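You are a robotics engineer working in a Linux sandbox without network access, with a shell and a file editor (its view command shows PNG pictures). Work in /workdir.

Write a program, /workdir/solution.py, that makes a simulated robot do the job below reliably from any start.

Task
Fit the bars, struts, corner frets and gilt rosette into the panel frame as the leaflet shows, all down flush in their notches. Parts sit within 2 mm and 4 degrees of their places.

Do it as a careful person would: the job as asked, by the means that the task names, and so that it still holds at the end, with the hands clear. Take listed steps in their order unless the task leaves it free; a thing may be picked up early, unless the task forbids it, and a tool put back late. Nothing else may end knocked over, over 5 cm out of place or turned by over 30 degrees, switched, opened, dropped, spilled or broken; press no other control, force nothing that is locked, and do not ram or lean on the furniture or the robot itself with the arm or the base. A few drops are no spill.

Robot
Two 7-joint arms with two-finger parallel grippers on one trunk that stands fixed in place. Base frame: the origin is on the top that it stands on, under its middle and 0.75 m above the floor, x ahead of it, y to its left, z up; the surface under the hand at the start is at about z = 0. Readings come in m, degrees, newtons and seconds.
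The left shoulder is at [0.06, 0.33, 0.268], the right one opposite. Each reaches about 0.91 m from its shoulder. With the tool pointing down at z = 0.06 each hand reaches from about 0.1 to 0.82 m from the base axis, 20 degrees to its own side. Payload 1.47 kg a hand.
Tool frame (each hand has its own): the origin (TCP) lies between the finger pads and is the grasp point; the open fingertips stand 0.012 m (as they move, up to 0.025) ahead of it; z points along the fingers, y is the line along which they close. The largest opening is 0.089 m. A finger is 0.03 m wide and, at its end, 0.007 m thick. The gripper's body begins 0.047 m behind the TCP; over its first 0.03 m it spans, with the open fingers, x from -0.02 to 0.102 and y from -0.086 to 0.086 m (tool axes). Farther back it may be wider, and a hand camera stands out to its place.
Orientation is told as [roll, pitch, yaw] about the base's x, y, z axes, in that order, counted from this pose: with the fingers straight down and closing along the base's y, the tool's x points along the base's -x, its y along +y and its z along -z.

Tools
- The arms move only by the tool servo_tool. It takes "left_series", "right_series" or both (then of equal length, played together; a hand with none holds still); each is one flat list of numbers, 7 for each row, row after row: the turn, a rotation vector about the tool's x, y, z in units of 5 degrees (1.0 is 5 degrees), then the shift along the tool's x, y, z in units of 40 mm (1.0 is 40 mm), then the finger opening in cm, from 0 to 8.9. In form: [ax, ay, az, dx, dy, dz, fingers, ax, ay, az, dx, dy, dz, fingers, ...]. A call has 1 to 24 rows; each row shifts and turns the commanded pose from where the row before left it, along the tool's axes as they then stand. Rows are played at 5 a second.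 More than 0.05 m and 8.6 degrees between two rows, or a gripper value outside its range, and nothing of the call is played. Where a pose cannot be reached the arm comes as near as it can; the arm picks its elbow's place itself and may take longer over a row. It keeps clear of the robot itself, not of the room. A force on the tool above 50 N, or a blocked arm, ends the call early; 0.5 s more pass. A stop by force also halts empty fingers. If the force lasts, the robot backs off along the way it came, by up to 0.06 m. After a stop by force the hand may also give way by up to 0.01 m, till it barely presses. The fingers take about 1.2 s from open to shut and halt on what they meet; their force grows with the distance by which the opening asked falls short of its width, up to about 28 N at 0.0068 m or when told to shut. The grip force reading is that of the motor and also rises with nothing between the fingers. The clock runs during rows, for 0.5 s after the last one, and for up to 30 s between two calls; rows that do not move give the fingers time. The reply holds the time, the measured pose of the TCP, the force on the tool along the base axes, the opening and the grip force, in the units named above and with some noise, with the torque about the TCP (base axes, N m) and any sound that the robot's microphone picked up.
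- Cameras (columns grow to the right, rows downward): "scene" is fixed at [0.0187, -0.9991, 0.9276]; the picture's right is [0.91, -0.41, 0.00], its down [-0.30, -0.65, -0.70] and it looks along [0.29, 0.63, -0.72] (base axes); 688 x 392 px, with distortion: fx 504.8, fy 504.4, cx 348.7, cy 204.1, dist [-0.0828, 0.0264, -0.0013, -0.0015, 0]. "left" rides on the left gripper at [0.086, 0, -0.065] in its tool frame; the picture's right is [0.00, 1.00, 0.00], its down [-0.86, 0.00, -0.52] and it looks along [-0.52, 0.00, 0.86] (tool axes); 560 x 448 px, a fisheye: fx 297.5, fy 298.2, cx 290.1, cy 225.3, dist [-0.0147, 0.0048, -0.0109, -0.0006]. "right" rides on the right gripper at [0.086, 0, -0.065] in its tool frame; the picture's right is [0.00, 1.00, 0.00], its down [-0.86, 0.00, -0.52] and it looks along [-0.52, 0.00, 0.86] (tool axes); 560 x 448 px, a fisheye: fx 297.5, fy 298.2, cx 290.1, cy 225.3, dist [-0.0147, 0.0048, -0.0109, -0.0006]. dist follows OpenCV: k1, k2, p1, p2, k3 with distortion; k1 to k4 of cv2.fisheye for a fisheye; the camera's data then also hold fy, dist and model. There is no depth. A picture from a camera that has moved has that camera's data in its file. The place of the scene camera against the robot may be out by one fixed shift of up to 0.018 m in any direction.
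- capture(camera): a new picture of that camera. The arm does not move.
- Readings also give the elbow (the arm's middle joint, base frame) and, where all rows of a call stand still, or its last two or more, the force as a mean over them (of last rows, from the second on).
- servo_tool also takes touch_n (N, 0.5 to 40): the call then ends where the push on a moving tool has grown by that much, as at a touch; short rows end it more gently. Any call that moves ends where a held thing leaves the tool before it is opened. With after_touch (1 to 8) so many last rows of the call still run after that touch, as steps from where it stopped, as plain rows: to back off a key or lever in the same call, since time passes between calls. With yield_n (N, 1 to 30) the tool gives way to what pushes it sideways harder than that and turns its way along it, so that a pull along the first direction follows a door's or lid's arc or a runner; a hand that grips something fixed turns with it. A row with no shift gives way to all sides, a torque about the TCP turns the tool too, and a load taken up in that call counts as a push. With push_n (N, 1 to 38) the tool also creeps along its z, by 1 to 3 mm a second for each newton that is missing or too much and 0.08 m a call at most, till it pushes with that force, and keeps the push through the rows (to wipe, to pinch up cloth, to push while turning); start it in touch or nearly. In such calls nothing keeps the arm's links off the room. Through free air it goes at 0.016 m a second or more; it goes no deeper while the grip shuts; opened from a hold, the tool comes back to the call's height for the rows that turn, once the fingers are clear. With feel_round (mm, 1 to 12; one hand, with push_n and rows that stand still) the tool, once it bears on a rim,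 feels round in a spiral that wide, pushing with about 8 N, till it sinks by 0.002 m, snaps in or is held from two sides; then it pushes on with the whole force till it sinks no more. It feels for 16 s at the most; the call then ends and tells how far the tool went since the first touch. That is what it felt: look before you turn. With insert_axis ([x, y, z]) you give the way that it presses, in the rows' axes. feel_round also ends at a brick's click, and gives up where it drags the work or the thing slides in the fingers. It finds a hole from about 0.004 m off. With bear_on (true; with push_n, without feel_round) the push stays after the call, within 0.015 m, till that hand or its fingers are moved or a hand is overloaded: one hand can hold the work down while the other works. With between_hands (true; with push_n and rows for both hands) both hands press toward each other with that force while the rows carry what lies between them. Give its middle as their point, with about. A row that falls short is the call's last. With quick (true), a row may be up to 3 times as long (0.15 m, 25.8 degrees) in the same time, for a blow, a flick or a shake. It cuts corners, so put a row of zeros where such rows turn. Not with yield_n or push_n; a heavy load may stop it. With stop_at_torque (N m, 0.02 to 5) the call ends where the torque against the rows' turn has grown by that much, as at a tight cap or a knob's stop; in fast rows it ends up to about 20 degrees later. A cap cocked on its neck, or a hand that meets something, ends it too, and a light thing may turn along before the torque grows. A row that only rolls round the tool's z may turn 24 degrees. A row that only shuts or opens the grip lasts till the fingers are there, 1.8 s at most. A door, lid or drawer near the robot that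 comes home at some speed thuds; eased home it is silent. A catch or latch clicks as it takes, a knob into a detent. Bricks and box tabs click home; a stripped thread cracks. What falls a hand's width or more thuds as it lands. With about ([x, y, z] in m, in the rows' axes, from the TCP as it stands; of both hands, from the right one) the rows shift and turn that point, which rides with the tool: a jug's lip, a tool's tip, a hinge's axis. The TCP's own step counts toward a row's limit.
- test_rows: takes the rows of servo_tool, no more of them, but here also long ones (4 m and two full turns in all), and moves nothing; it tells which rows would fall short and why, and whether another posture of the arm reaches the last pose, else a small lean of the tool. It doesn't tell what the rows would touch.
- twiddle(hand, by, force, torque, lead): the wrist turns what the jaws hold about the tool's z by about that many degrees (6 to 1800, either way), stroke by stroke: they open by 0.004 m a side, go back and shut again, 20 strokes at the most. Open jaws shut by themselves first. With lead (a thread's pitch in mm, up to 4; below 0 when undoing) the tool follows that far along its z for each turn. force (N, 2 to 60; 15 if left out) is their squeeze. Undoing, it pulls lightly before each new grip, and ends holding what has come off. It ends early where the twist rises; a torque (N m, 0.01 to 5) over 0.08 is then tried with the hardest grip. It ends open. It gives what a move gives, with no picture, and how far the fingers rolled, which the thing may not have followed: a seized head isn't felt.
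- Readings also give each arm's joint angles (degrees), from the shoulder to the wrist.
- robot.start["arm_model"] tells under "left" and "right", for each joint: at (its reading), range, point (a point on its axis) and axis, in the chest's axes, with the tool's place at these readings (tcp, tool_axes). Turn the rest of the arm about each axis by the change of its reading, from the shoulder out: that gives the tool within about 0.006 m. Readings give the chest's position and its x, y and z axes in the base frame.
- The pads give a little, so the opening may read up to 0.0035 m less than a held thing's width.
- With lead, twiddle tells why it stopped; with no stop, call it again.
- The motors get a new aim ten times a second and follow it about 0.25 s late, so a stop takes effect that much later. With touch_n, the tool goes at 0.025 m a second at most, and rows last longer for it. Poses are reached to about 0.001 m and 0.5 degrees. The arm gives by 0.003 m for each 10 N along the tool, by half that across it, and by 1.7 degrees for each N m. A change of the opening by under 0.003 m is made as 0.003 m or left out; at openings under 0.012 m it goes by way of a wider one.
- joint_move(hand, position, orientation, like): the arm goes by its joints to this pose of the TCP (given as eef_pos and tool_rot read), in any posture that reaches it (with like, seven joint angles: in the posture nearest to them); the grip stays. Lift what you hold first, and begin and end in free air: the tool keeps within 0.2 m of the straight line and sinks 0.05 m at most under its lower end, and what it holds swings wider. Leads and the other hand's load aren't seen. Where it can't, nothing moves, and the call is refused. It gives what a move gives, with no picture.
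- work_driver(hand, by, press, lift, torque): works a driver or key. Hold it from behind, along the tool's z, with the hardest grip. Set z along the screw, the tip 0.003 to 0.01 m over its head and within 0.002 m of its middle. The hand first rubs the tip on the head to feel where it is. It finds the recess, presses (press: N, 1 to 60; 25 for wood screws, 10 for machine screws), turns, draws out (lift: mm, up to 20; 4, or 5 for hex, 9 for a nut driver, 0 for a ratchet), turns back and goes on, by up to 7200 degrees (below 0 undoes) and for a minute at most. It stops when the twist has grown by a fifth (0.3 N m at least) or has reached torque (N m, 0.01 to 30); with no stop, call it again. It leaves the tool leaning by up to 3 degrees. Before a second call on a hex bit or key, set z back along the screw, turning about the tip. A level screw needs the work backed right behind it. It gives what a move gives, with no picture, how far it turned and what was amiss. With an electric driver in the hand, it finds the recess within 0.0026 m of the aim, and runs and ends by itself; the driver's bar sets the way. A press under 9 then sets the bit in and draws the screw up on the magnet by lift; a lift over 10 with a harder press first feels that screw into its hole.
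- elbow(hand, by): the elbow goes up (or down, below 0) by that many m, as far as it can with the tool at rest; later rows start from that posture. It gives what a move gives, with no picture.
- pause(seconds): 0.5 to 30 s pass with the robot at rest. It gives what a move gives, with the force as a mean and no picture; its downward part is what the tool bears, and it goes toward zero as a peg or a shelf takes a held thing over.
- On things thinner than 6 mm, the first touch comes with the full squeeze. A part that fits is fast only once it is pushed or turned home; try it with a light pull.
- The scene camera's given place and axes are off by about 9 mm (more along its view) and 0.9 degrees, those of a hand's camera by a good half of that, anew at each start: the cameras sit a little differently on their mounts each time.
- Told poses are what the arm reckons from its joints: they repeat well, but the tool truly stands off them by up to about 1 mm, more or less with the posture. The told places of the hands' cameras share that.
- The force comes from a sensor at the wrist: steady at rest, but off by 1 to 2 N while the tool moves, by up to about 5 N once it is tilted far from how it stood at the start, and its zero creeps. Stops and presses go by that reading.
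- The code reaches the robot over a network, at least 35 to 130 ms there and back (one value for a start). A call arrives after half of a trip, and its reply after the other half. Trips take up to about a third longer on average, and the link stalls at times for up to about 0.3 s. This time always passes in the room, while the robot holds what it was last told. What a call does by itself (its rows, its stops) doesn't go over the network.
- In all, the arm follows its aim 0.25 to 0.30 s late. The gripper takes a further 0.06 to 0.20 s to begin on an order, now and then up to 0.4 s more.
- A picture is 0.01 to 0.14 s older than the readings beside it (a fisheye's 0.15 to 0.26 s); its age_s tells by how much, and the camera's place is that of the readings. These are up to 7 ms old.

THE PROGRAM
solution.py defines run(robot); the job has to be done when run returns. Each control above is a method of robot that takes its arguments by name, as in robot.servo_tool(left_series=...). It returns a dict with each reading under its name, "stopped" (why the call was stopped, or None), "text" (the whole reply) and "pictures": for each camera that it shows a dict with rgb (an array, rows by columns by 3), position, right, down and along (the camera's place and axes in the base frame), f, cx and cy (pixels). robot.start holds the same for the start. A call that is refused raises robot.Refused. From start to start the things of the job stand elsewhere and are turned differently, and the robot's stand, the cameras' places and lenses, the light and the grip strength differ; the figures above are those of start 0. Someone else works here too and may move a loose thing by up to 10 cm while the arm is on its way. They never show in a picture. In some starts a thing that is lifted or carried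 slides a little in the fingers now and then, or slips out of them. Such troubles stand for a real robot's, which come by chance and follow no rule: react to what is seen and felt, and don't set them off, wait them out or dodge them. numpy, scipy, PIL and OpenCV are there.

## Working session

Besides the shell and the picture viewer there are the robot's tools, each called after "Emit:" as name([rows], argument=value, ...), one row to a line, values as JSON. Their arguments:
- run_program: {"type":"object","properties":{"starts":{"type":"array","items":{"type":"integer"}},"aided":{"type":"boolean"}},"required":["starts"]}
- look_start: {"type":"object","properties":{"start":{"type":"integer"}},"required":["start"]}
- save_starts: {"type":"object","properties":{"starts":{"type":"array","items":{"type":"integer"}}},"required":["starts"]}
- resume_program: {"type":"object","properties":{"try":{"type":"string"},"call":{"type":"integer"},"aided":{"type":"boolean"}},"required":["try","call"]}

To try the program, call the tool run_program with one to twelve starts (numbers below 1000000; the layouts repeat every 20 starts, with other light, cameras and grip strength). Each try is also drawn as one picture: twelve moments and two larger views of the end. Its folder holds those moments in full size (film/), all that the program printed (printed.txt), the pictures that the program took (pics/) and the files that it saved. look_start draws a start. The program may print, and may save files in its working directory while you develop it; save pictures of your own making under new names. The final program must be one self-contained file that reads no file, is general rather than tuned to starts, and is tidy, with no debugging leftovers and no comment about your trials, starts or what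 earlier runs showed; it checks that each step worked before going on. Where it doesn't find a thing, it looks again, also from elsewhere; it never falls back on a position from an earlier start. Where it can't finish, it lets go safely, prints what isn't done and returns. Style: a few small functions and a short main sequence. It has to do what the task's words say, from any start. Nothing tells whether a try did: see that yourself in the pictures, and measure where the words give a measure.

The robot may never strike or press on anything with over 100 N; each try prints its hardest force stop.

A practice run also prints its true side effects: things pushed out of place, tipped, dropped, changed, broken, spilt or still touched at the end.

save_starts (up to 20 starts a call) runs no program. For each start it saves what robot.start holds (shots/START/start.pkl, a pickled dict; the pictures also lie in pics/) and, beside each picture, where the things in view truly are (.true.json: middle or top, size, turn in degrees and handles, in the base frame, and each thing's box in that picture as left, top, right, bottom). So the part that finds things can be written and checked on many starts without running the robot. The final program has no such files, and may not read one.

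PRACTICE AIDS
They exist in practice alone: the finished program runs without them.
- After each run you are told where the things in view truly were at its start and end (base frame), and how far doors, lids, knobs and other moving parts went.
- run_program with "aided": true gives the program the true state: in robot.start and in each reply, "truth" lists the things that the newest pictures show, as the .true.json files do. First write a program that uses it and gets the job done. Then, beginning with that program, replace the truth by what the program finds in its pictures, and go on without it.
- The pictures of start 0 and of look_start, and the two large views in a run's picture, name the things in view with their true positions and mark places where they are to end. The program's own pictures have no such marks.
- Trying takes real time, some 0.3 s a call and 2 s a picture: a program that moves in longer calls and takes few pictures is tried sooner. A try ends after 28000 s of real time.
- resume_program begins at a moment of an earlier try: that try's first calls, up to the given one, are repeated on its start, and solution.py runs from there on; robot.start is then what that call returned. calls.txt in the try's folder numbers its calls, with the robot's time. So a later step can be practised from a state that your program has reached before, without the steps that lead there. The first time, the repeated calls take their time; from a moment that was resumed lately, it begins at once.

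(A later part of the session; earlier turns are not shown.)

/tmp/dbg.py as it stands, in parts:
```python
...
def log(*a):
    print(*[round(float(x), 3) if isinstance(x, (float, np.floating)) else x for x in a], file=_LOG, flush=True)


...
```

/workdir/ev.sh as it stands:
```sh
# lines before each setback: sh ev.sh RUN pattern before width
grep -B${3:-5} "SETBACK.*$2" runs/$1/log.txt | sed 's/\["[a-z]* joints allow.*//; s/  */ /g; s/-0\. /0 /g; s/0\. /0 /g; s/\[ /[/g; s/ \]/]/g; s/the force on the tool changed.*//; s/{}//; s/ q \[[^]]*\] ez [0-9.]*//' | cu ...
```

```bash
cd /workdir; sh ev.sh 029_start1 "was stopped" 3 260; echo; grep -n "force on the tool" runs/029_start1/log.txt runs/028_start16/log.txt | grep -v touch_n | cut -c1-330 | sed 's/  */ /g'; grep -n "above\|50 N" runs/029_start1/log.txt runs/028_start16/log.txt | cut -c1-400| sed 's/  */ /g'
```

```text
 play 8 {'touch_n': 5} [364.3 -224.4 52.4] err [-0.09 0.28 -0.09] [0.16 0.08 -0.02] F [-0.4 0.5 -0.2] [-0.05 -0.05 0] 0.0244 143.2 
 play 1  [364.3 -224.1 52.7] err [-0.07 0.51 0.23] [0.12 0.06 -0.02] F [-0.4 0.4 -0.3] [-0.03 -0.02 0] 0.0121 144.7 
 play 3  [363.9 -225. 96.7] err [-0.46 -0.49 0.57] [0.09 0.05 -0.01] F [-0.1 0 -0.7] [0.02 0.04 -0.02] 0.0 146.0 stopped in row 3 (right hand): the held thing left the tool; the commanded pose is now the 
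SETBACK the right hand was stopped on its way 146.0
--
 play 1  [371.1 -302.3 36.9] err [0.08 -0.19 0] [0.03 0.07 -0.13] F [-0.2 -0.3 0.3] [0.05 -0.04 0.03] 0.0724 240.0 
 play 3  [370.9 -302.1 80] err [-0.13 0.05 0.11] [0.03 0.05 -0.11] F [-0.3 -0.1 -0.5] [0.01 -0.07 0] 0.0724 241.2 
 play 24  [375.8 -283.4 76.4] err [-2.06 -3.04 1.] [-6.69 18.18 18.55] F [-0.8 -0.2 0.3] [0.04 -0.06 0.1] 0.0724 246.1 stopped in row 22 (right hand): the force on the tool passed its limit at 50 N (the readin 
SETBACK the right hand was stopped on its way 246.1
--
 play 1  [423. 357.6 40.4] err [-0.53 -0.44 -0.52] [0.17 0 0.1] F [-0.7 0.7 0.5] [-0.13 0.03 0.01] 0.0121 521.4 
 play 3  [422.7 357.6 74.5] err [-0.74 -0.37 0.09] [0.14 0 0.09] F [-0.3 0.5 -0.6] [-0.09 -0.05 0] 0.0121 522.6 
 play 14  [414. 191.6 74.2] err [12.2 209.96 -0.2] [0.1 0 -0.2] F [-0.6 0.4 0.4] [-0.07 -0.07 0.01] 0.0 524.5 stopped in row 6 (left hand): the held thing left the tool; the commanded pose is now the 
SETBACK the left hand was stopped on its way 524.5
--
 play 8 {'touch_n': 5} [457.6 -303.5 41.4] err [-0.34 0 0.4] [-0.13 0.05 -0.05] F [-0.6 0 -0.1] [0.02 -0.1 0.01] 0.024 723.2 
 play 1  [457.6 -303.4 41.4] err [-0.29 0.1 0.33] [-0.11 0.04 -0.04] F [-0.7 0 -0.1] [0.03 -0.1 0.01] 0.0121 724.6 
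 play 3  [458. -303.5 90.1] err [0.16 -0.02 0.6] [-0.09 0.03 -0.03] F [-0.7 0.2 -0.3] [-0.02 -0.12 0] 0.0 726.0 stopped in row 3 (right hand): the held thing left the tool; the commanded pose is now the 
SETBACK the right hand was stopped on its way 726.0

runs/029_start1/log.txt:133: play 24 {} [ 375.8 -283.4 76.4] err [-2.06 -3.04 1. ] [-6.69 18.18 18.55] F [-0.8 -0.2 0.3] [ 0.04 -0.06 0.1 ] 0.0724 246.1 q [ -3 -7 37 161 -68 47 66] ez 0.564 stopped in row 22 (right hand): the force on the tool passed its limit at 50 N (the readin ["right joints allow a turn about the
runs/028_start16/log.txt:550: play 1 {} [ 468.7 -467. 40.8] err [-0.5 0.4 -0.2] [0. 0. 0.1] F [-0.7 0.7 -0.3] [-0.08 -0.07 0. ] 0.0349 661.9 q [ 0 13 -18 136 7 31 -24] ez 0.542 stopped in row 1 (right hand): the force on the tool passed its limit at 50 N (the reading ["right joints allow a turn about the tool's z
runs/029_start1/log.txt:133: play 24 {} [ 375.8 -283.4 76.4] err [-2.06 -3.04 1. ] [-6.69 18.18 18.55] F [-0.8 -0.2 0.3] [ 0.04 -0.06 0.1 ] 0.0724 246.1 q [ -3 -7 37 161 -68 47 66] ez 0.564 stopped in row 22 (right hand): the force on the tool passed its limit at 50 N (the readin ["right joints allow a turn about the tool's z of: [110.0, -240.0]", 'stops so far: 1, the hardest at 50 N'
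runs/029_start1/log.txt:135: play 1 {} [ 376.3 -282.9 76.3] err [ 0.5 0.5 -0.1] [0.17 0.1 0.13] F [-0.5 -0.1 0.1] [ 0.01 -0.06 0.05] 0.0724 246.9 q [ -3 -7 37 161 -68 47 66] ez 0.564 ["right joints allow a turn about the tool's z of: [110.0, -240.0]", 'stops so far: 1, the hardest at 50 N']
runs/029_start1/log.txt:136: play 2 {} [ 376.1 -283. 95.4] err [0.05 0.15 0.65] [-0.05 0.09 0.05] F [-0.2 0.4 -0.1] [-0.04 -0.04 -0.01] 0.0724 248.0 q [ -1 -13 36 162 -62 46 60] ez 0.563 ["right joints allow a turn about the tool's z of: [170.0, -230.0]", 'stops so far: 1, the hardest at 50 N']
runs/029_start1/log.txt:137: play 9 {} [ 359.9 -249.1 79.6] err [ 0.86 0.19 -0.3 ] [ 0.24 0.14 -0.05] F [-0.6 0.3 -0.2] [-0.03 -0.1 0.05] 0.0724 250.4 q [ 0 3 17 138 -6 62 -7] ez 0.557 ["right joints allow a turn about the tool's z of: [180.0, -170.0]", 'stops so far: 1, the hardest at 50 N']
runs/029_start1/log.txt:139: play 13 {'touch_n': 4} [ 359.5 -249.2 77.1] err [ 0.46 0.09 46.2 ] [ 0.16 0.09 -0.01] F [-0.4 0.6 0.2] [-0.05 -0.06 0.04] 0.0724 252.5 q [ 1 4 17 138 -6 62 -7] ez 0.557 stopped in row 3 (right hand): the force on the tool changed by as much as was asked; the ["right joints allow a turn about the tool's z of: [180.0, -170.0]", 'stops so far: 1, the hard
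runs/029_start1/log.txt:141: play 1 {} [ 359.5 -249.2 77. ] err [ 0. 0. -0.1] [0. 0. 0.] F [-0.5 0.4 -0.1] [-0.05 -0.06 0.05] 0.0792 253.5 q [ 1 4 17 138 -6 62 -7] ez 0.557 ["right joints allow a turn about the tool's z of: [180.0, -170.0]", 'stops so far: 1, the hardest at 50 N']
runs/029_start1/log.txt:142: play 3 {} [ 366.7 -244.8 95.1] err [-0.13 0.26 -0.09] [0. 0. 0.] F [-0.7 0.1 -0.1] [-0.01 -0.09 0.03] 0.0796 254.7 q [ 1 3 17 136 -5 65 -7] ez 0.558 ["right joints allow a turn about the tool's z of: [180.0, -160.0]", 'stops so far: 1, the hardest at 50 N']
runs/029_start1/log.txt:144: play 4 {} [ 366.6 -245.2 142.3] err [-0.19 -0.22 0.26] [ 0.05 -0.09 -0. ] F [-0.8 0.3 -0.1] [-0.03 -0.1 0.05] 0.0792 256.1 q [ 1 -2 17 133 -4 73 -9] ez 0.563 ["right joints allow a turn about the tool's z of: [180.0, -160.0]", 'stops so far: 1, the hardest at 50 N']
runs/029_start1/log.txt:145: play 17 {} [400.7 0.6 278.8] err [ 0.7 0.6 -1.2] [ 0.05 -0.07 -0.15] F [-0.2 -0.1 -0.6] [-0.01 -0.06 0.01] 0.0889 260.2 q [ 19 7 40 102 -30 84 121] ez 0.553 ["right joints allow a turn about the tool's z of: [50.0, -310.0]", 'stops so far: 1, the hardest at 50 N']
runs/029_start1/log.txt:147: play 24 {} [395.9 -9.5 191.3] err [ 1.27 -0.06 -0.99] [-0.44 -0.16 -0.46] F [-0.2 0.1 -0.4] [ 0. -0.01 -0.01] 0.0889 266.6 q [ 12 -4 25 130 21 46 -63] ez 0.564 ["right joints allow a turn about the tool's z of: [240.0, -110.0]", 'stops so far: 1, the hardest at 50 N']
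runs/029_start1/log.txt:148: play 3 {} [395.2 -10.5 183.8] err [ 1.03 -0.26 -1.2 ] [ 0. -0. -0.4] F [ 0.1 0. -0.3] [0.01 0.02 0. ] 0.0889 267.8 q [ 13 -4 23 132 27 45 -81] ez 0.564 ["right joints allow a turn about the tool's z of: [260.0, -90.0]", 'stops so far: 1, the hardest at 50 N']
runs/029_start1/log.txt:150: play 17 {} [353.8 24.2 144. ] err [ 0.71 -0.03 -1. ] [ 0.1 -0. -0.09] F [-0.3 0. -0.2] [ 0. -0.05 0. ] 0.0889 272.8 q [ 18 2 33 129 -7 45 57] ez 0.558 ["right joints allow a turn about the tool's z of: [110.0, -230.0]", 'stops so far: 1, the hardest at 50 N']
runs/029_start1/log.txt:152: play 12 {} [379.7 58.4 124.3] err [ 0.67 0.36 -0.7 ] [-0.32 0.02 -0.21] F [-0.2 -0.2 -0.1] [ 0.04 -0.04 0. ] 0.0889 276.9 q [ 26 17 27 114 -14 54 137] ez 0.534 ["right joints allow a turn about the tool's z of: [40.0, -340.0]", 'stops so far: 1, the hardest at 50 N']
runs/029_start1/log.txt:154: play 6 {} [363.6 48.6 94.2] err [ 0.26 -0.38 -0.8 ] [-0.14 -0.28 -0.2 ] F [-0.8 0.2 -0.2] [-0.02 -0.11 -0.01] 0.0889 279.8 q [ 20 16 31 123 -12 43 105] ez 0.537 ["right joints allow a turn about the tool's z of: [70.0, -310.0]", 'stops so far: 1, the hardest at 50 N']
runs/029_start1/log.txt:156: play 13 {} [363.4 -0.8 94.6] err [ 0.06 -0.28 -0.4 ] [-0.21 -0.21 -0. ] F [-0.1 0.2 -0.2] [-0.01 -0.03 -0.01] 0.0889 284.0 q [ 0 11 47 131 -12 41 11] ez 0.549 ["right joints allow a turn about the tool's z of: [170.0, -220.0]", 'stops so far: 1, the hardest at 50 N']
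runs/029_start1/log.txt:178: play 8 {} [ 387.6 -176.2 195.2] err [-0.5 -0.43 0.2 ] [-0.1 0. -0.3] F [-0.5 0.1 -0.8] [ 0. -0.07 -0.03] 0.0889 290.0 q [ -4 -23 23 144 22 56 -84] ez 0.556 ["right joints allow a turn about the tool's z of: [290.0, -100.0]", 'stops so far: 1, the hardest at 50 N']
runs/029_start1/log.txt:180: play 15 {} [ 388.1 -176.1 195. ] err [-0. -0.33 0. ] [-0. 0.1 -0. ] F [-0.2 -0.2 -0.5] [ 0.03 -0.06 0.02] 0.0889 294.6 q [-20 -40 47 151 31 47 3] ez 0.513 ["right joints allow a turn about the tool's z of: [190.0, -250.0]", 'stops so far: 1, the hardest at 50 N']
runs/029_start1/log.txt:182: play 4 {} [ 417.6 -276.4 194.5] err [-0.51 -0.63 -0.5 ] [ 0. 0.2 -0.1] F [-0.1 -0.2 -0.1] [ 0.03 -0.02 -0.01] 0.0889 297.4 q [ 2 -26 6 150 2 46 7] ez 0.554 ["right joints allow a turn about the tool's z of: [210.0, -230.0]", 'stops so far: 1, the hardest at 50 N']
runs/029_start1/log.txt:183: play 9 {} [ 358.2 -276.1 195.5] err [ 0.09 -0.33 0.5 ] [-0.08 -0.06 -0. ] F [-0.1 0.3 -0.1] [-0.03 -0.03 0. ] 0.0889 300.0 q [ -7 -40 25 157 3 53 61] ez 0.521 ["right joints allow a turn about the tool's z of: [150.0, -290.0]", 'stops so far: 1, the hardest at 50 N']
runs/029_start1/log.txt:185: play 8 {} [ 388.2 -225.6 194.8] err [ 0.1 0.17 -0.2 ] [-0.1 -0. -0. ] F [-0.6 0.1 -0.3] [-0.03 -0.1 0.02] 0.0889 303.3 q [-12 -23 33 141 3 61 106] ez 0.555 ["right joints allow a turn about the tool's z of: [100.0, -300.0]", 'stops so far: 1, the hardest at 50 N']
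runs/029_start1/log.txt:187: play 7 {} [ 437.6 -245.9 195.5] err [-0.5 -0.13 0.5 ] [-0.22 0.04 -0.08] F [-0.5 0.2 -0.2] [-0.03 -0.07 0.04] 0.0889 306.6 q [ -2 -4 19 126 -8 70 145] ez 0.564 ["right joints allow a turn about the tool's z of: [30.0, -320.0]", 'stops so far: 1, the hardest at 50 N']
runs/029_start1/log.txt:204: play 8 {} [ 359.3 -399.7 270.2] err [-0.7 0.3 0.2] [ 0.1 -0.1 -0. ] F [-0.7 0. -0.2] [ 0.01 -0.1 -0.01] 0.0889 334.2 q [ -3 -34 -7 140 -4 73 81] ez 0.54 ["right joints allow a turn about the tool's z of: [180.0, -330.0]", 'stops so far: 1, the hardest at 50 N']
runs/029_start1/log.txt:205: play 12 {} [399. -0.2 280.3] err [-1. -0.2 0.3] [0.13 0.01 0.05] F [-0.6 0.6 0.1] [-0.12 -0.07 -0.07] 0.0889 337.2 q [ 3 11 59 102 -34 87 124] ez 0.55 ["left joints allow a turn about the tool's z of: [320.0, -50.0]", 'stops so far: 1, the hardest at 50 N']
runs/029_start1/log.txt:207: play 24 {} [394. 53.7 192.9] err [-0.5 -0.56 0.58] [ 0.04 -0.08 -0.31] F [-0.3 0.8 0. ] [-0.11 -0.02 0.04] 0.0889 343.6 q [ 5 -10 27 135 26 49 -72] ez 0.565 ["left joints allow a turn about the tool's z of: [100.0, -270.0]", 'stops so far: 1, the hardest at 50 N']
runs/029_start1/log.txt:208: play 3 {} [393.7 58.5 184.5] err [-0.37 -0.29 -0.5 ] [-0.02 -0.09 -0.21] F [0. 0.3 0. ] [-0.04 0.02 0.02] 0.0889 344.8 q [ 6 -9 24 136 30 48 -89] ez 0.565 ["left joints allow a turn about the tool's z of: [90.0, -280.0]", 'stops so far: 1, the hardest at 50 N']
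runs/029_start1/log.txt:210: play 17 {} [352.5 24. 145.3] err [-0.52 -0.29 0.3 ] [-0. -0. -0.14] F [ 0. 0.6 -0.1] [-0.11 0.01 0. ] 0.0889 349.9 q [ -6 -7 54 137 3 43 44] ez 0.563 ["left joints allow a turn about the tool's z of: [220.0, -170.0]", 'stops so far: 1, the hardest at 50 N']
runs/029_start1/log.txt:212: play 12 {} [378.5 -9.2 124.9] err [-0.48 0.3 -0.1 ] [-0.07 0.12 -0.03] F [-0.2 0.9 -0.3] [-0.15 -0.02 -0.01] 0.0889 353.9 q [ 1 13 48 123 -17 52 136] ez 0.545 ["left joints allow a turn about the tool's z of: [340.0, -40.0]", 'stops so far: 1, the hardest at 50 N']
runs/029_start1/log.txt:214: play 6 {} [362.9 -0.7 94.7] err [-0.39 -0.25 -0.3 ] [-0.14 0.14 -0.24] F [-0.3 0.9 -0.2] [-0.14 -0.03 0. ] 0.0889 356.7 q [ -7 13 55 131 -16 42 104] ez 0.546 ["left joints allow a turn about the tool's z of: [310.0, -70.0]", 'stops so far: 1, the hardest at 50 N']
runs/029_start1/log.txt:216: play 13 {} [362.8 49.2 94.9] err [-0.45 0.15 -0.1 ] [-0.07 0.21 -0.14] F [-0.3 0.2 0.1] [-0.03 -0.05 0. ] 0.0889 361.3 q [ 9 2 33 139 -1 39 -1] ez 0.559 ["left joints allow a turn about the tool's z of: [170.0, -170.0]", 'stops so far: 1, the hardest at 50 N']
runs/029_start1/log.txt:238: play 8 {} [387.7 225.1 195. ] err [-0.38 0.87 0. ] [-0.1 -0.2 -0.27] F [0.2 0.3 0.1] [-0.05 0.04 0.01] 0.0889 367.3 q [ 10 -24 1 147 12 55 -85] ez 0.557 ["left joints allow a turn about the tool's z of: [150.0, -300.0]", 'stops so far: 1, the hardest at 50 N']
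runs/029_start1/log.txt:239: play 15 {} [387.7 224.7 194.7] err [-0.38 0.47 -0.3 ] [ 0.1 0.3 -0.08] F [ 0.1 0.5 -0.1] [-0.09 0.02 0.01] 0.0889 371.0 q [ -8 -37 28 156 18 44 5] ez 0.529 ["left joints allow a turn about the tool's z of: [240.0, -200.0]", 'stops so far: 1, the hardest at 50 N']
runs/029_start1/log.txt:241: play 4 {} [417.6 324.8 195.3] err [-0.48 0.57 0.3 ] [ 0. -0.2 -0. ] F [ 0. 0.2 -0.2] [-0.04 -0.01 0.02] 0.0889 373.5 q [-11 -27 11 151 7 46 -5] ez 0.551 ["left joints allow a turn about the tool's z of: [220.0, -220.0]", 'stops so far: 1, the hardest at 50 N']
runs/029_start1/log.txt:242: play 9 {} [357.2 324.4 195.2] err [-0.88 0.17 0.2 ] [-0.08 0.06 0.2 ] F [-0.1 0.3 0.1] [-0.07 -0.01 -0.01] 0.0889 376.0 q [-20 -45 28 159 10 53 46] ez 0.506 ["left joints allow a turn about the tool's z of: [280.0, -150.0]", 'stops so far: 1, the hardest at 50 N']
runs/029_start1/log.txt:244: play 8 {} [387.7 274.1 195.8] err [-0.38 -0.13 0.8 ] [0.1 0. 0.1] F [-0.2 0.3 0. ] [-0.06 -0.04 -0.03] 0.0889 379.5 q [-14 -26 28 144 2 60 99] ez 0.552 ["left joints allow a turn about the tool's z of: [330.0, -130.0]", 'stops so far: 1, the hardest at 50 N']
runs/029_start1/log.txt:246: play 7 {} [437.9 294.3 195.5] err [-0.18 0.07 0.5 ] [-0.03 0.22 -0.05] F [-0.2 0.5 -0.1] [-0.07 -0.02 -0.03] 0.0889 382.7 q [ -5 -6 16 128 -9 69 139] ez 0.565 ["left joints allow a turn about the tool's z of: [310.0, -30.0]", 'stops so far: 1, the hardest at 50 N']
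runs/029_start1/log.txt:259: play 19 {} [417.5 309.4 106.4] err [-0.62 0.31 0.4 ] [-0. -0. 0.06] F [0. 0.2 0.2] [-0.03 0.02 0.01] 0.024 415.6 q [ 3 -9 0 149 0 40 4] ez 0.566 ["left joints allow a turn about the tool's z of: [180.0, -170.0]", 'stops so far: 1, the hardest at 50 N']
runs/029_start1/log.txt:262: play 2 {} [418.5 308.8 71.6] err [-0.41 -0.05 0.6 ] [-0. 0. 0.1] F [-0.2 0.5 0.2] [-0.07 -0.03 0. ] 0.024 416.9 q [ 3 -3 0 151 0 32 4] ez 0.564 ["left joints allow a turn about the tool's z of: [180.0, -170.0]", 'stops so far: 1, the hardest at 50 N']
runs/029_start1/log.txt:263: play 8 {'touch_n': 5} [419. 308.7 40.7] err [ 0.09 -0.15 -0.3 ] [-0. 0. 0.1] F [0.1 0.2 0.2] [-0.03 0.01 0. ] 0.024 419.1 q [ 3 1 0 151 0 26 4] ez 0.559 ["left joints allow a turn about the tool's z of: [180.0, -170.0]", 'stops so far: 1, the hardest at 50 N']
runs/029_start1/log.txt:264: play 1 {} [418.8 308.7 40.5] err [-0.13 -0.12 -0.45] [-0. 0. 0.09] F [-0.3 0.3 0.5] [-0.06 -0.03 0. ] 0.0121 420.4 q [ 3 1 0 151 0 26 4] ez 0.559 ["left joints allow a turn about the tool's z of: [180.0, -170.0]", 'stops so far: 1, the hardest at 50 N']
runs/029_start1/log.txt:265: play 3 {} [418.8 309. 74.1] err [-0.1 0.2 -0.4] [-0. 0. 0.07] F [-0.3 0.5 -0.1] [-0.08 -0.05 -0.01] 0.0121 421.6 q [ 3 -4 0 150 0 33 4] ez 0.564 ["left joints allow a turn about the tool's z of: [180.0, -170.0]", 'stops so far: 1, the hardest at 50 N']
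runs/029_start1/log.txt:266: play 13 {} [344.5 3.4 73.8] err [-0.84 0.12 -0.7 ] [ 0.1 -0.1 0.05] F [0.1 0.5 0.2] [-0.09 0.03 0. ] 0.0121 424.9 q [ 27 8 21 135 -5 36 -36] ez 0.551 ["left joints allow a turn about the tool's z of: [140.0, -210.0]", 'stops so far: 1, the hardest at 50 N']
runs/029_start1/log.txt:270: play 2 {} [344.9 3.6 67.6] err [-0.47 0.08 -0.29] [ 0.21 -0.12 0.05] F [-0.2 0.1 -0.1] [-0.03 -0.02 0. ] 0.0121 426.9 q [ 26 9 21 136 -5 34 -37] ez 0.55 ["left joints allow a turn about the tool's z of: [140.0, -220.0]", 'stops so far: 1, the hardest at 50 N']
< truncated lines 65-752 >
....33 0.2 ] [ 0.14 0.14 -0.08] F [ 0.2 -0.3 -0.1] [0.05 0.05 0.01] 0.0886 1836.0 q [ 17 17 34 122 -13 44 16] ez 0.536 ["left joints allow a turn about the tool's z of: [220.0, -170.0]", 'stops so far: 1, the hardest at 50 N']
runs/028_start16/log.txt:1357: play 8 {} [371.4 107.5 194.9] err [-0.24 -0.57 -0.1 ] [ 0. -0.3 0.07] F [ 0.4 -0.3 -0.1] [ 0.02 0.06 -0.01] 0.0886 1842.4 q [ 6 -20 23 142 20 52 -72] ez 0.56 ["left joints allow a turn about the tool's z of: [110.0, -280.0]", 'stops so far: 1, the hardest at 50 N']
runs/028_start16/log.txt:1359: play 15 {} [363.6 110.4 194.4] err [ 0.13 0.41 -0.6 ] [-0. 0.1 0.02] F [ 0.3 -0.4 -0.1] [0.05 0.05 0.02] 0.0886 1847.1 q [ -8 -35 47 149 23 45 21] ez 0.527 ["left joints allow a turn about the tool's z of: [260.0, -180.0]", 'stops so far: 1, the hardest at 50 N']
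runs/028_start16/log.txt:1361: play 5 {} [415.2 237.5 194.6] err [ 0.1 0.02 -0.4 ] [-0.2 -0.2 -0.22] F [ 0.2 -0.4 -0.2] [0.05 0.04 0.02] 0.0886 1850.2 q [ 8 -25 7 149 0 45 14] ez 0.555 ["left joints allow a turn about the tool's z of: [240.0, -200.0]", 'stops so far: 1, the hardest at 50 N']
runs/028_start16/log.txt:1362: play 9 {} [372.9 237.4 194.5] err [-0.18 -0.38 -0.5 ] [0.14 0.01 0.14] F [ 0.1 -0.4 -0.4] [0.05 0.01 0.02] 0.0886 1852.7 q [ -1 -32 24 152 -1 53 71] ez 0.54 ["left joints allow a turn about the tool's z of: [300.0, -140.0]", 'stops so far: 1, the hardest at 50 N']
runs/028_start16/log.txt:1364: play 8 {} [371.2 157.4 195.2] err [0.09 0.44 0.2 ] [-0. 0.3 0.07] F [ 0. -0.3 -0.2] [0.04 0.01 0.01] 0.0886 1856.2 q [ 2 -17 29 137 0 63 120] ez 0.561 ["left joints allow a turn about the tool's z of: [310.0, -90.0]", 'stops so far: 1, the hardest at 50 N']
runs/028_start16/log.txt:1366: play 7 {} [466.8 207.3 194.7] err [ 0.24 0.17 -0.3 ] [0.19 0.25 0.04] F [-0.2 -0.3 -0.4] [ 0.04 -0.01 -0.01] 0.0886 1859.2 q [ -6 3 28 117 -10 72 151] ez 0.557 ["left joints allow a turn about the tool's z of: [320.0, -20.0]", 'stops so far: 1, the hardest at 50 N']
runs/028_start16/log.txt:1374: play 8 {} [359.6 399.9 269.9] err [-0.4 -0.1 -0.1] [-0.1 -0.1 -0.1] F [ 0.3 -0.3 -0.1] [0.02 0.05 0. ] 0.0886 1874.6 q [-12 -33 0 140 0 73 77] ez 0.541 ["left joints allow a turn about the tool's z of: [330.0, -180.0]", 'stops so far: 1, the hardest at 50 N']
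runs/028_start16/log.txt:1376: play 12 {} [400.5 0.1 279.8] err [ 0.5 0.1 -0.2] [-0.13 0.02 -0.35] F [0.2 0.2 0.6] [-0.02 0.08 -0.01] 0.0889 1877.7 q [ -1 13 65 101 -36 88 125] ez 0.548 ["right joints allow a turn about the tool's z of: [50.0, -320.0]", 'stops so far: 1, the hardest at 50 N']
runs/028_start16/log.txt:1378: play 24 {} [ 394.4 -101.4 193. ] err [-0.68 -0.01 0.69] [-0.13 -0.1 -0. ] F [-1.1 -0.1 1.4] [-0.04 -0.15 -0.03] 0.0889 1884.9 q [ 41 -14 -13 140 15 48 -69] ez 0.565 ["right joints allow a turn about the tool's z of: [250.0, -110.0]", 'stops so far: 1, the hardest at 50 N']
runs/028_start16/log.txt:1379: play 3 {} [ 394.6 -109.9 185.6] err [-0.06 -0.06 0.6 ] [0.1 0.02 0.01] F [-0.6 0. 1. ] [-0.06 -0.08 -0.01] 0.0889 1886.1 q [ 43 -14 -17 141 20 48 -87] ez 0.564 ["right joints allow a turn about the tool's z of: [270.0, -90.0]", 'stops so far: 1, the hardest at 50 N']
runs/028_start16/log.txt:1381: play 17 {} [353.4 -75.3 145.9] err [-0.07 0.21 0.9 ] [ 0.1 0. -0.18] F [-0.1 0. 0.9] [-0.02 0.02 0.02] 0.0889 1891.2 q [ 29 -11 12 144 -1 43 43] ez 0.565 ["right joints allow a turn about the tool's z of: [180.0, -220.0]", 'stops so far: 1, the hardest at 50 N']
runs/028_start16/log.txt:1382: play 12 {} [379.3 -41. 125.2] err [0.01 0.62 0.2 ] [-0. 0. -0.39] F [-0.2 0. 1. ] [0. 0. 0.02] 0.0889 1894.4 q [ 26 2 18 131 -6 48 123] ez 0.558 ["right joints allow a turn about the tool's z of: [50.0, -300.0]", 'stops so far: 1, the hardest at 50 N']
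runs/028_start16/log.txt:1384: play 6 {} [363.8 -50.7 95.1] err [0.16 0.03 0.1 ] [-0.07 0.07 0.01] F [-0.1 0. 0.9] [-0.01 0.01 0.02] 0.0889 1897.3 q [ 24 1 18 139 0 39 88] ez 0.559 ["right joints allow a turn about the tool's z of: [80.0, -260.0]", 'stops so far: 1, the hardest at 50 N']
runs/028_start16/log.txt:1386: play 13 {} [364.1 -99.9 94.9] err [ 0.3 0.33 -0.1 ] [ 0.07 -0.07 -0.09] F [-0.4 0.1 1. ] [-0.04 -0.03 0.02] 0.0889 1901.6 q [ 22 -3 14 145 1 37 -9] ez 0.564 ["right joints allow a turn about the tool's z of: [180.0, -160.0]", 'stops so far: 1, the hardest at 50 N']
runs/028_start16/log.txt:1407: play 8 {} [ 362.7 -280.4 195.7] err [-0.64 -0.28 0.7 ] [ 0.4 0. -0.18] F [-0.4 0.2 0.8] [-0.05 -0.03 0. ] 0.0889 1907.4 q [ 21 -32 -17 151 1 58 -84] ez 0.541 ["right joints allow a turn about the tool's z of: [320.0, -150.0]", 'stops so far: 1, the hardest at 50 N']
runs/028_start16/log.txt:1409: play 15 {} [ 407.1 -292.8 195.4] err [-0.6 -0.04 0.4 ] [-0.1 0.2 -0.01] F [-0.3 0.2 0.7] [-0.04 0.01 0.01] 0.0889 1912.1 q [ -1 -32 8 156 4 41 3] ez 0.542 ["right joints allow a turn about the tool's z of: [220.0, -230.0]", 'stops so far: 1, the hardest at 50 N']
runs/028_start16/log.txt:1410: play 3 {} [ 446.1 -346.6 195.3] err [ 0.2 -0.38 0.3 ] [-0. 0.2 0.12] F [-0.5 0.1 0.7] [-0.03 -0.04 0.02] 0.0889 1913.6 q [ -5 -20 2 146 2 44 -4] ez 0.561 ["right joints allow a turn about the tool's z of: [220.0, -220.0]", 'stops so far: 1, the hardest at 50 N']
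runs/028_start16/log.txt:1411: play 9 {} [ 332.6 -348.8 195. ] err [ 0.08 -0.33 0. ] [-0.15 -0.13 0.22] F [-0.5 0.4 1.1] [-0.04 -0.02 0.02] 0.0889 1916.2 q [-14 -51 18 164 3 55 46] ez 0.491 ["right joints allow a turn about the tool's z of: [160.0, -280.0]", 'stops so far: 1, the hardest at 50 N']
runs/028_start16/log.txt:1413: play 8 {} [ 368.1 -317.7 194.7] err [-0.23 0.1 -0.3 ] [ 0. -0.1 0.03] F [-0.1 -0.1 0.8] [0.02 0.01 0.02] 0.0889 1919.6 q [-20 -33 27 150 5 60 89] ez 0.539 ["right joints allow a turn about the tool's z of: [140.0, -330.0]", 'stops so far: 1, the hardest at 50 N']
runs/028_start16/log.txt:1415: play 7 {} [ 432.4 -370. 194.2] err [ 0.06 -0.86 -0.8 ] [ 0.22 -0.03 -0.01] F [ 0. -0.1 0.5] [0.01 0.01 0.02] 0.0889 1922.8 q [-25 -10 25 132 -8 65 127] ez 0.565 ["right joints allow a turn about the tool's z of: [50.0, -310.0]", 'stops so far: 1, the hardest at 50 N']
runs/028_start16/log.txt:1424: play 8 {} [ 359.3 -399.8 270.3] err [-0.7 0.2 0.3] [-0.1 -0.1 -0.1] F [-0.1 0.3 0.8] [-0.06 0. 0.01] 0.0889 1946.1 q [-19 -34 5 140 2 73 74] ez 0.54 ["right joints allow a turn about the tool's z of: [180.0, -330.0]", 'stops so far: 1, the hardest at 50 N']
runs/028_start16/log.txt:1426: play 12 {} [400.1 -0.2 279.8] err [ 0.1 -0.2 -0.2] [-0. 0. 0.] F [ 0.2 -0.8 -0.4] [0.12 0.03 0.05] 0.0886 1949.2 q [ 5 10 56 102 -33 86 123] ez 0.551 ["left joints allow a turn about the tool's z of: [320.0, -50.0]", 'stops so far: 1, the hardest at 50 N']
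runs/028_start16/log.txt:1428: play 24 {} [394.3 -38.5 192.6] err [ 0.33 -0.24 0.29] [-0.06 0.11 -0.07] F [0.6 0. 0. ] [-0.02 0.1 -0.03] 0.0886 1955.7 q [-12 2 55 125 16 44 -55] ez 0.56 ["left joints allow a turn about the tool's z of: [170.0, -230.0]", 'stops so far: 1, the hardest at 50 N']
runs/028_start16/log.txt:1429: play 3 {} [393.5 -41.1 185. ] err [0.04 0.35 0. ] [-0. 0. -0.16] F [0.7 0.1 0.4] [-0.02 0.1 -0.04] 0.0886 1956.9 q [-13 3 56 126 21 42 -71] ez 0.559 ["left joints allow a turn about the tool's z of: [160.0, -240.0]", 'stops so far: 1, the hardest at 50 N']
runs/028_start16/log.txt:1431: play 17 {} [352.4 -75.8 144.5] err [-0.08 0.23 -0.5 ] [0.1 0. 0.05] F [ 0.5 -0.2 0. ] [ 0.01 0.07 -0.01] 0.0886 1962.0 q [ 13 13 43 120 -17 49 68] ez 0.545 ["left joints allow a turn about the tool's z of: [270.0, -110.0]", 'stops so far: 1, the hardest at 50 N']
runs/028_start16/log.txt:1433: play 12 {} [ 378.2 -109.9 124.9] err [-0.32 -0.14 -0.1 ] [-0.05 -0.19 -0.08] F [ 0.3 -0.1 -0.1] [-0.01 0.04 0. ] 0.0886 1966.1 q [ 31 25 27 104 -18 58 142] ez 0.514 ["left joints allow a turn about the tool's z of: [340.0, -40.0]", 'stops so far: 1, the hardest at 50 N']
runs/028_start16/log.txt:1435: play 6 {} [ 362.8 -101.3 95.2] err [-0. -0.55 0.2 ] [ 0.07 -0.21 0.04] F [ 0.4 -0.1 -0.1] [ 0. 0.08 -0.01] 0.0886 1969.5 q [ 40 21 15 113 -7 46 105] ez 0.524 ["left joints allow a turn about the tool's z of: [310.0, -80.0]", 'stops so far: 1, the hardest at 50 N']
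runs/028_start16/log.txt:1437: play 13 {} [362.5 -51.3 95.1] err [-0.16 -0.05 0.1 ] [0. 0. 0.04] F [ 0.4 -0.4 0. ] [0.04 0.08 0. ] 0.0886 1973.8 q [ 24 15 28 123 -10 43 14] ez 0.538 ["left joints allow a turn about the tool's z of: [220.0, -170.0]", 'stops so far: 1, the hardest at 50 N']
runs/028_start16/log.txt:1459: play 8 {} [401.1 125.1 195.3] err [ 0.26 -0.05 0.3 ] [-0. 0.2 -0.32] F [ 0.3 -0.1 -0.1] [-0.01 0.06 -0.02] 0.0886 1980.3 q [ 9 -15 16 138 16 52 -74] ez 0.564 ["left joints allow a turn about the tool's z of: [110.0, -280.0]", 'stops so far: 1, the hardest at 50 N']
runs/028_start16/log.txt:1461: play 15 {} [360.2 114.2 194.6] err [ 0.13 -0.04 -0.4 ] [-0.1 -0. -0.11] F [ 0.6 -0.4 -0.1] [0.05 0.08 0.01] 0.0886 1985.0 q [ -2 -33 41 150 18 44 24] ez 0.534 ["left joints allow a turn about the tool's z of: [260.0, -180.0]", 'stops so far: 1, the hardest at 50 N']
runs/028_start16/log.txt:1463: play 5 {} [421.5 255.1 195.4] err [ 0.31 -0.05 0.4 ] [ 0.1 -0.1 0.23] F [ 0.6 -0.6 -0.1] [0.08 0.09 0. ] 0.0886 1987.9 q [ 5 -24 7 149 1 45 11] ez 0.556 ["left joints allow a turn about the tool's z of: [230.0, -210.0]", 'stops so far: 1, the hardest at 50 N']
runs/028_start16/log.txt:1464: play 9 {} [362.2 198.8 195. ] err [-0.31 -0.1 0. ] [ 0.06 0.07 -0.16] F [ 0.4 -0.7 -0.2] [0.08 0.08 0.03] 0.0886 1990.5 q [ -2 -32 32 150 2 54 74] ez 0.538 ["left joints allow a turn about the tool's z of: [310.0, -140.0]", 'stops so far: 1, the hardest at 50 N']
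runs/028_start16/log.txt:1466: play 8 {} [370.4 199.7 195.2] err [0.2 0.1 0.2] [-0. 0.3 -0.13] F [ 0.3 -0.5 -0.2] [0.05 0.04 0. ] 0.0886 1993.9 q [ -3 -23 29 142 2 62 112] ez 0.556 ["left joints allow a turn about the tool's z of: [350.0, -100.0]", 'stops so far: 1, the hardest at 50 N']
runs/028_start16/log.txt:1468: play 7 {} [415.8 214.2 195.1] err [0.17 0.23 0.1 ] [ 0.14 -0.02 0.09] F [-0.1 -0.5 -0.1] [ 0.05 0.01 -0.03] 0.0886 1997.4 q [ 20 -6 2 127 -8 71 151] ez 0.565 ["left joints allow a turn about the tool's z of: [330.0, -20.0]", 'stops so far: 1, the hardest at 50 N']
runs/028_start16/log.txt:1475: play 8 {} [360. 399.6 270.2] err [ 0. -0.4 0.2] [-0. -0.2 0. ] F [ 0.4 -0.4 0. ] [0.04 0.07 0. ] 0.0886 2016.7 q [ 14 -36 -21 140 -13 74 90] ez 0.532 ["left joints allow a turn about the tool's z of: [330.0, -180.0]", 'stops so far: 1, the hardest at 50 N']
runs/028_start16/log.txt:1478: play 12 {} [400.7 0.1 279.9] err [ 0.7 0.1 -0.1] [ 0.18 -0.09 -0.31] F [0. 0.1 0.5] [0. 0.05 0.02] 0.0889 2021.0 q [ -4 14 68 102 -37 88 126] ez 0.547 ["right joints allow a turn about the tool's z of: [50.0, -320.0]", 'stops so far: 1, the hardest at 50 N']
runs/028_start16/log.txt:1480: play 24 {} [ 395.4 -101.5 192. ] err [ 0.28 -0.2 -0.31] [ 0.07 -0.11 0.01] F [-0.6 0.2 1.1] [-0.08 -0.06 0. ] 0.0889 2027.8 q [ 12 -14 14 139 24 51 -77] ez 0.565 ["right joints allow a turn about the tool's z of: [260.0, -100.0]", 'stops so far: 1, the hardest at 50 N']
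runs/028_start16/log.txt:1481: play 3 {} [ 395.1 -109.9 185.3] err [ 0.4 -0.15 0.3 ] [-0.1 -0.02 0.22] F [-0.6 0.2 0.9] [-0.09 -0.07 -0.01] 0.0889 2029.0 q [ 13 -13 10 140 28 51 -94] ez 0.565 ["right joints allow a turn about the tool's z of: [290.0, -80.0]", 'stops so far: 1, the hardest at 50 N']
runs/028_start16/log.txt:1482: play 17 {} [353.5 -75.6 145.3] err [ 0.04 -0.12 0.3 ] [-0. 0.2 -0.08] F [-0.2 0. 0.8] [-0.01 0. 0.02] 0.0889 2033.2 q [ 1 -14 41 144 9 43 34] ez 0.562 ["right joints allow a turn about the tool's z of: [180.0, -220.0]", 'stops so far: 1, the hardest at 50 N']
runs/028_start16/log.txt:1484: play 12 {} [379.4 -41.8 125.2] err [ 0.17 -0.25 0.2 ] [ 0.19 0.05 -0.18] F [ 0. -0.1 1. ] [0.01 0.03 0.02] 0.0889 2037.3 q [ -7 4 51 131 -9 48 125] ez 0.558 ["right joints allow a turn about the tool's z of: [50.0, -330.0]", 'stops so far: 1, the hardest at 50 N']
runs/028_start16/log.txt:1486: play 6 {} [363.7 -51.1 95.2] err [ 0.11 -0.42 0.2 ] [ 0. -0.28 -0.18] F [-0.1 0.1 0.8] [-0.04 0.02 0.01] 0.0889 2040.2 q [ -9 2 52 139 -3 38 90] ez 0.559 ["right joints allow a turn about the tool's z of: [80.0, -300.0]", 'stops so far: 1, the hardest at 50 N']
runs/028_start16/log.txt:1488: play 13 {} [363.6 -99.8 94.9] err [-0.23 0.38 -0.1 ] [ 0.14 -0.14 0.02] F [-0.2 0.2 1. ] [-0.04 -0.01 0.02] 0.0889 2044.5 q [ -7 -5 44 145 6 38 -12] ez 0.563 ["right joints allow a turn about the tool's z of: [230.0, -160.0]", 'stops so far: 1, the hardest at 50 N']
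runs/028_start16/log.txt:1510: play 8 {} [ 382.9 -298.9 195.8] err [-0.73 -0.96 0.8 ] [ 0. -0.2 -0.12] F [-0.4 -0.1 0.8] [-0.01 -0.04 0.01] 0.0889 2051.3 q [ -9 -27 7 148 15 59 -100] ez 0.553 ["right joints allow a turn about the tool's z of: [320.0, -140.0]", 'stops so far: 1, the hardest at 50 N']
runs/028_start16/log.txt:1511: play 15 {} [ 413.8 -288.1 195.4] err [ 0.43 -0.04 0.4 ] [-0.29 -0.1 0.04] F [-0.1 0.2 0.5] [-0.04 0.03 0.01] 0.0889 2055.2 q [-26 -36 34 154 26 44 -12] ez 0.529 ["right joints allow a turn about the tool's z of: [220.0, -230.0]", 'stops so far: 1, the hardest at 50 N']
runs/028_start16/log.txt:1513: play 4 {} [ 428.4 -372. 195.1] err [-0.03 -0.39 0.1 ] [ 0. -0.3 0.22] F [0.1 0. 0.8] [-0.02 0.06 0.01] 0.0889 2058.0 q [-13 -24 6 149 5 45 -11] ez 0.556 ["right joints allow a turn about the tool's z of: [230.0, -220.0]", 'stops so far: 1, the hardest at 50 N']
runs/028_start16/log.txt:1514: play 9 {} [ 389.2 -353.1 195.6] err [-0. -0.2 0.6] [-0.28 0.02 -0.04] F [0.1 0.1 0.5] [-0.02 0.06 0. ] 0.0889 2060.6 q [-23 -36 25 155 4 48 45] ez 0.531 ["right joints allow a turn about the tool's z of: [180.0, -270.0]", 'stops so far: 1, the hardest at 50 N']
runs/028_start16/log.txt:1516: play 8 {} [ 417.8 -303.3 195.4] err [-0.06 0.54 0.4 ] [-0.1 0.1 0.1] F [-0.2 0.1 0.7] [-0.02 -0.01 0.02] 0.0889 2064.0 q [-24 -21 32 141 1 58 94] ez 0.557 ["right joints allow a turn about the tool's z of: [130.0, -280.0]", 'stops so far: 1, the hardest at 50 N']
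runs/028_start16/log.txt:1518: play 7 {} [ 434.6 -365.6 194.8] err [ 0.01 -0.49 -0.2 ] [ 0.3 0.26 -0.09] F [-0.1 0. 0.6] [0. 0. 0.02] 0.0889 2067.4 q [-12 -9 13 131 -10 66 130] ez 0.565 ["right joints allow a turn about the tool's z of: [40.0, -310.0]", 'stops so far: 1, the hardest at 50 N']
runs/028_start16/log.txt:1525: play 8 {} [ 360.3 -400. 270.5] err [0.3 0. 0.5] [-0.1 -0.1 0. ] F [-0.3 0.3 0.8] [-0.06 -0.03 0.02] 0.0889 2099.7 q [ -9 -33 -3 140 -1 73 78] ez 0.541 ["right joints allow a turn about the tool's z of: [180.0, -330.0]", 'stops so far: 1, the hardest at 50 N']
runs/028_start16/log.txt:1527: play 2 {} [359.9 399.6 270.1] err [-0.1 -0.4 0.1] [ 0.1 -0.2 -0. ] F [ 0.5 -0.5 0. ] [0.06 0.08 0. ] 0.0886 2100.8 q [ 4 -35 -14 140 -8 73 85] ez 0.537 ["left joints allow a turn about the tool's z of: [330.0, -180.0]", 'stops so far: 1, the hardest at 50 N']
```

```bash
cd /workdir; cat > cl.sh <<'E'
# compact lines of a log: sh cl.sh RUN from to width
sed -n "$2,$3p" runs/$1/log.txt | sed 's/\["[a-z]* joints allow.*//; s/  */ /g; s/-0\. /0 /g; s/0\. /0 /g; s/\[ /[/g; s/ \]/]/g; s/the force on the tool changed.*/TOUCH/; s/{}//; s/ q \[[^]]*\] ez [0-9.]*//; s/stopped in row//' | grep -v "shot " | cut -c1-${4:-170}
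E
sh cl.sh 028_start16 541 556 200; echo; n=$(grep -n "SETBACK the right hand finds no corner" runs/029_start1/log.txt | cut -d: -f1); sed -n "1,${n}p" runs/029_start1/log.txt | grep "found" | tail -7;  sed -n "${n},\$p" runs/029_start1/log.txt | grep "found" | head
```

```text
 play 2  [330.5 -117.7 92.5] err [-0.18 0.35 -0.24] [-0.11 -0.09 -0.18] F [-0.2 0.2 0.4] [-0.03 -0.02 0.01] 0.0299 647.6 
 play 8 {'touch_n': 5} [330.5 -117.7 62.9] err [-0.21 0.43 0.16] [-0.19 -0.02 -0.18] F [-0.1 0.1 0.4] [-0.03 -0.01 0] 0.0299 649.8 
 play 1  [330.5 -117.7 63.] err [-0.17 0.36 0.23] [-0.08 -0.09 -0.15] F [0 0.1 0.7] [-0.02 0 0] 0.018 651.1 
 play 2  [330.8 -117.6 84.6] err [0.16 0.4 0.25] [-0.07 -0.07 -0.13] F [-0.1 0 0.1] [-0.01 0 0] 0.018 652.2 
 play 19  [469.8 -467.9 84.4] err [-0.66 -0.12 0.21] [-0.12 0.12 0] F [0 0 0.3] [-0.01 0 0] 0.018 656.6 
 elbow [-0.55 -0.3 0.07] None
 play 13 {'touch_n': 4} [469.2 -467.4 41.] err [-1.26 0.38 5.81] [-0.12 0.02 0] F [-0.2 0.2 0.9] [-0.03 -0.01 0] 0.018 660.8  13 (right hand): TOUCH
set down [-1.27 0.33 -0.19]
 play 1  [468.7 -467. 40.8] err [-0.5 0.4 -0.2] [0 0 0.1] F [-0.7 0.7 -0.3] [-0.08 -0.07 0] 0.0349 661.9  1 (right hand): the force on the tool passed its limit at 50 N (the reading 
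 play 3  [469. -467.9 61.3] err [0.13 -0.94 0.5] [0 -0.1 0] F [0 0.3 0] [-0.05 -0.01 0] 0.0432 663.2 
 play 6  [469.8 -467.1 144.3] err [0.86 0.33 0] [0 -0.05 0] F [-0.1 0.3 0.3] [-0.05 -0.02 0] 0.0432 665.2 
 play 14  [401.3 0.2 280.6] err [1.3 0.2 0.6] [-0.07 0.27 -0.04] F [0.2 0.3 0.1] [-0.05 0.04 -0.03] 0.0889 668.6 
 elbow [1.07 -0.35 0.35] None
 play 24  [395. -101.9 192.5] err [0.88 0.11 0.18] [-0.23 -0.1 -0.01] F [-0.6 0.1 0.2] [-0.02 -0.08 -0.03] 0.0889 675.2 
 play 3  [394.6 -110.9 184.6] err [1. -0.39 -0.4] [0.21 -0.06 -0.33] F [-0.8 0 0.3] [-0.02 -0.11 -0.04] 0.0889 676.5 

   found strut [ 459.93 -302.29   21.  ] [ 0. -0.  1.] 0.689
   found corner fret [ 388.57 -207.39   21.  ] [ 0. -0. -1.] 0.661
   found strut [ 492.77 -155.49   21.  ] [0. 0. 1.] 0.724
   found corner fret [ 250.83 -163.38   21.  ] [-0. -0.  1.] 0.687
   found strut [ 492.71 -205.51   21.  ] [ 0. -0.  1.] 0.659
   found rosette [ 233.21 -330.16   21.  ] [-0.  0.  1.] 0.718
   found corner fret [ 579.28 -358.6     9.51] [0.   0.41 0.91] 0.712
   found corner fret [ 365.49 -228.48   21.  ] [-0. -0.  1.] 0.692
   found rosette [ 233.03 -329.68   21.  ] [ 0. -0.  1.] 0.742
```

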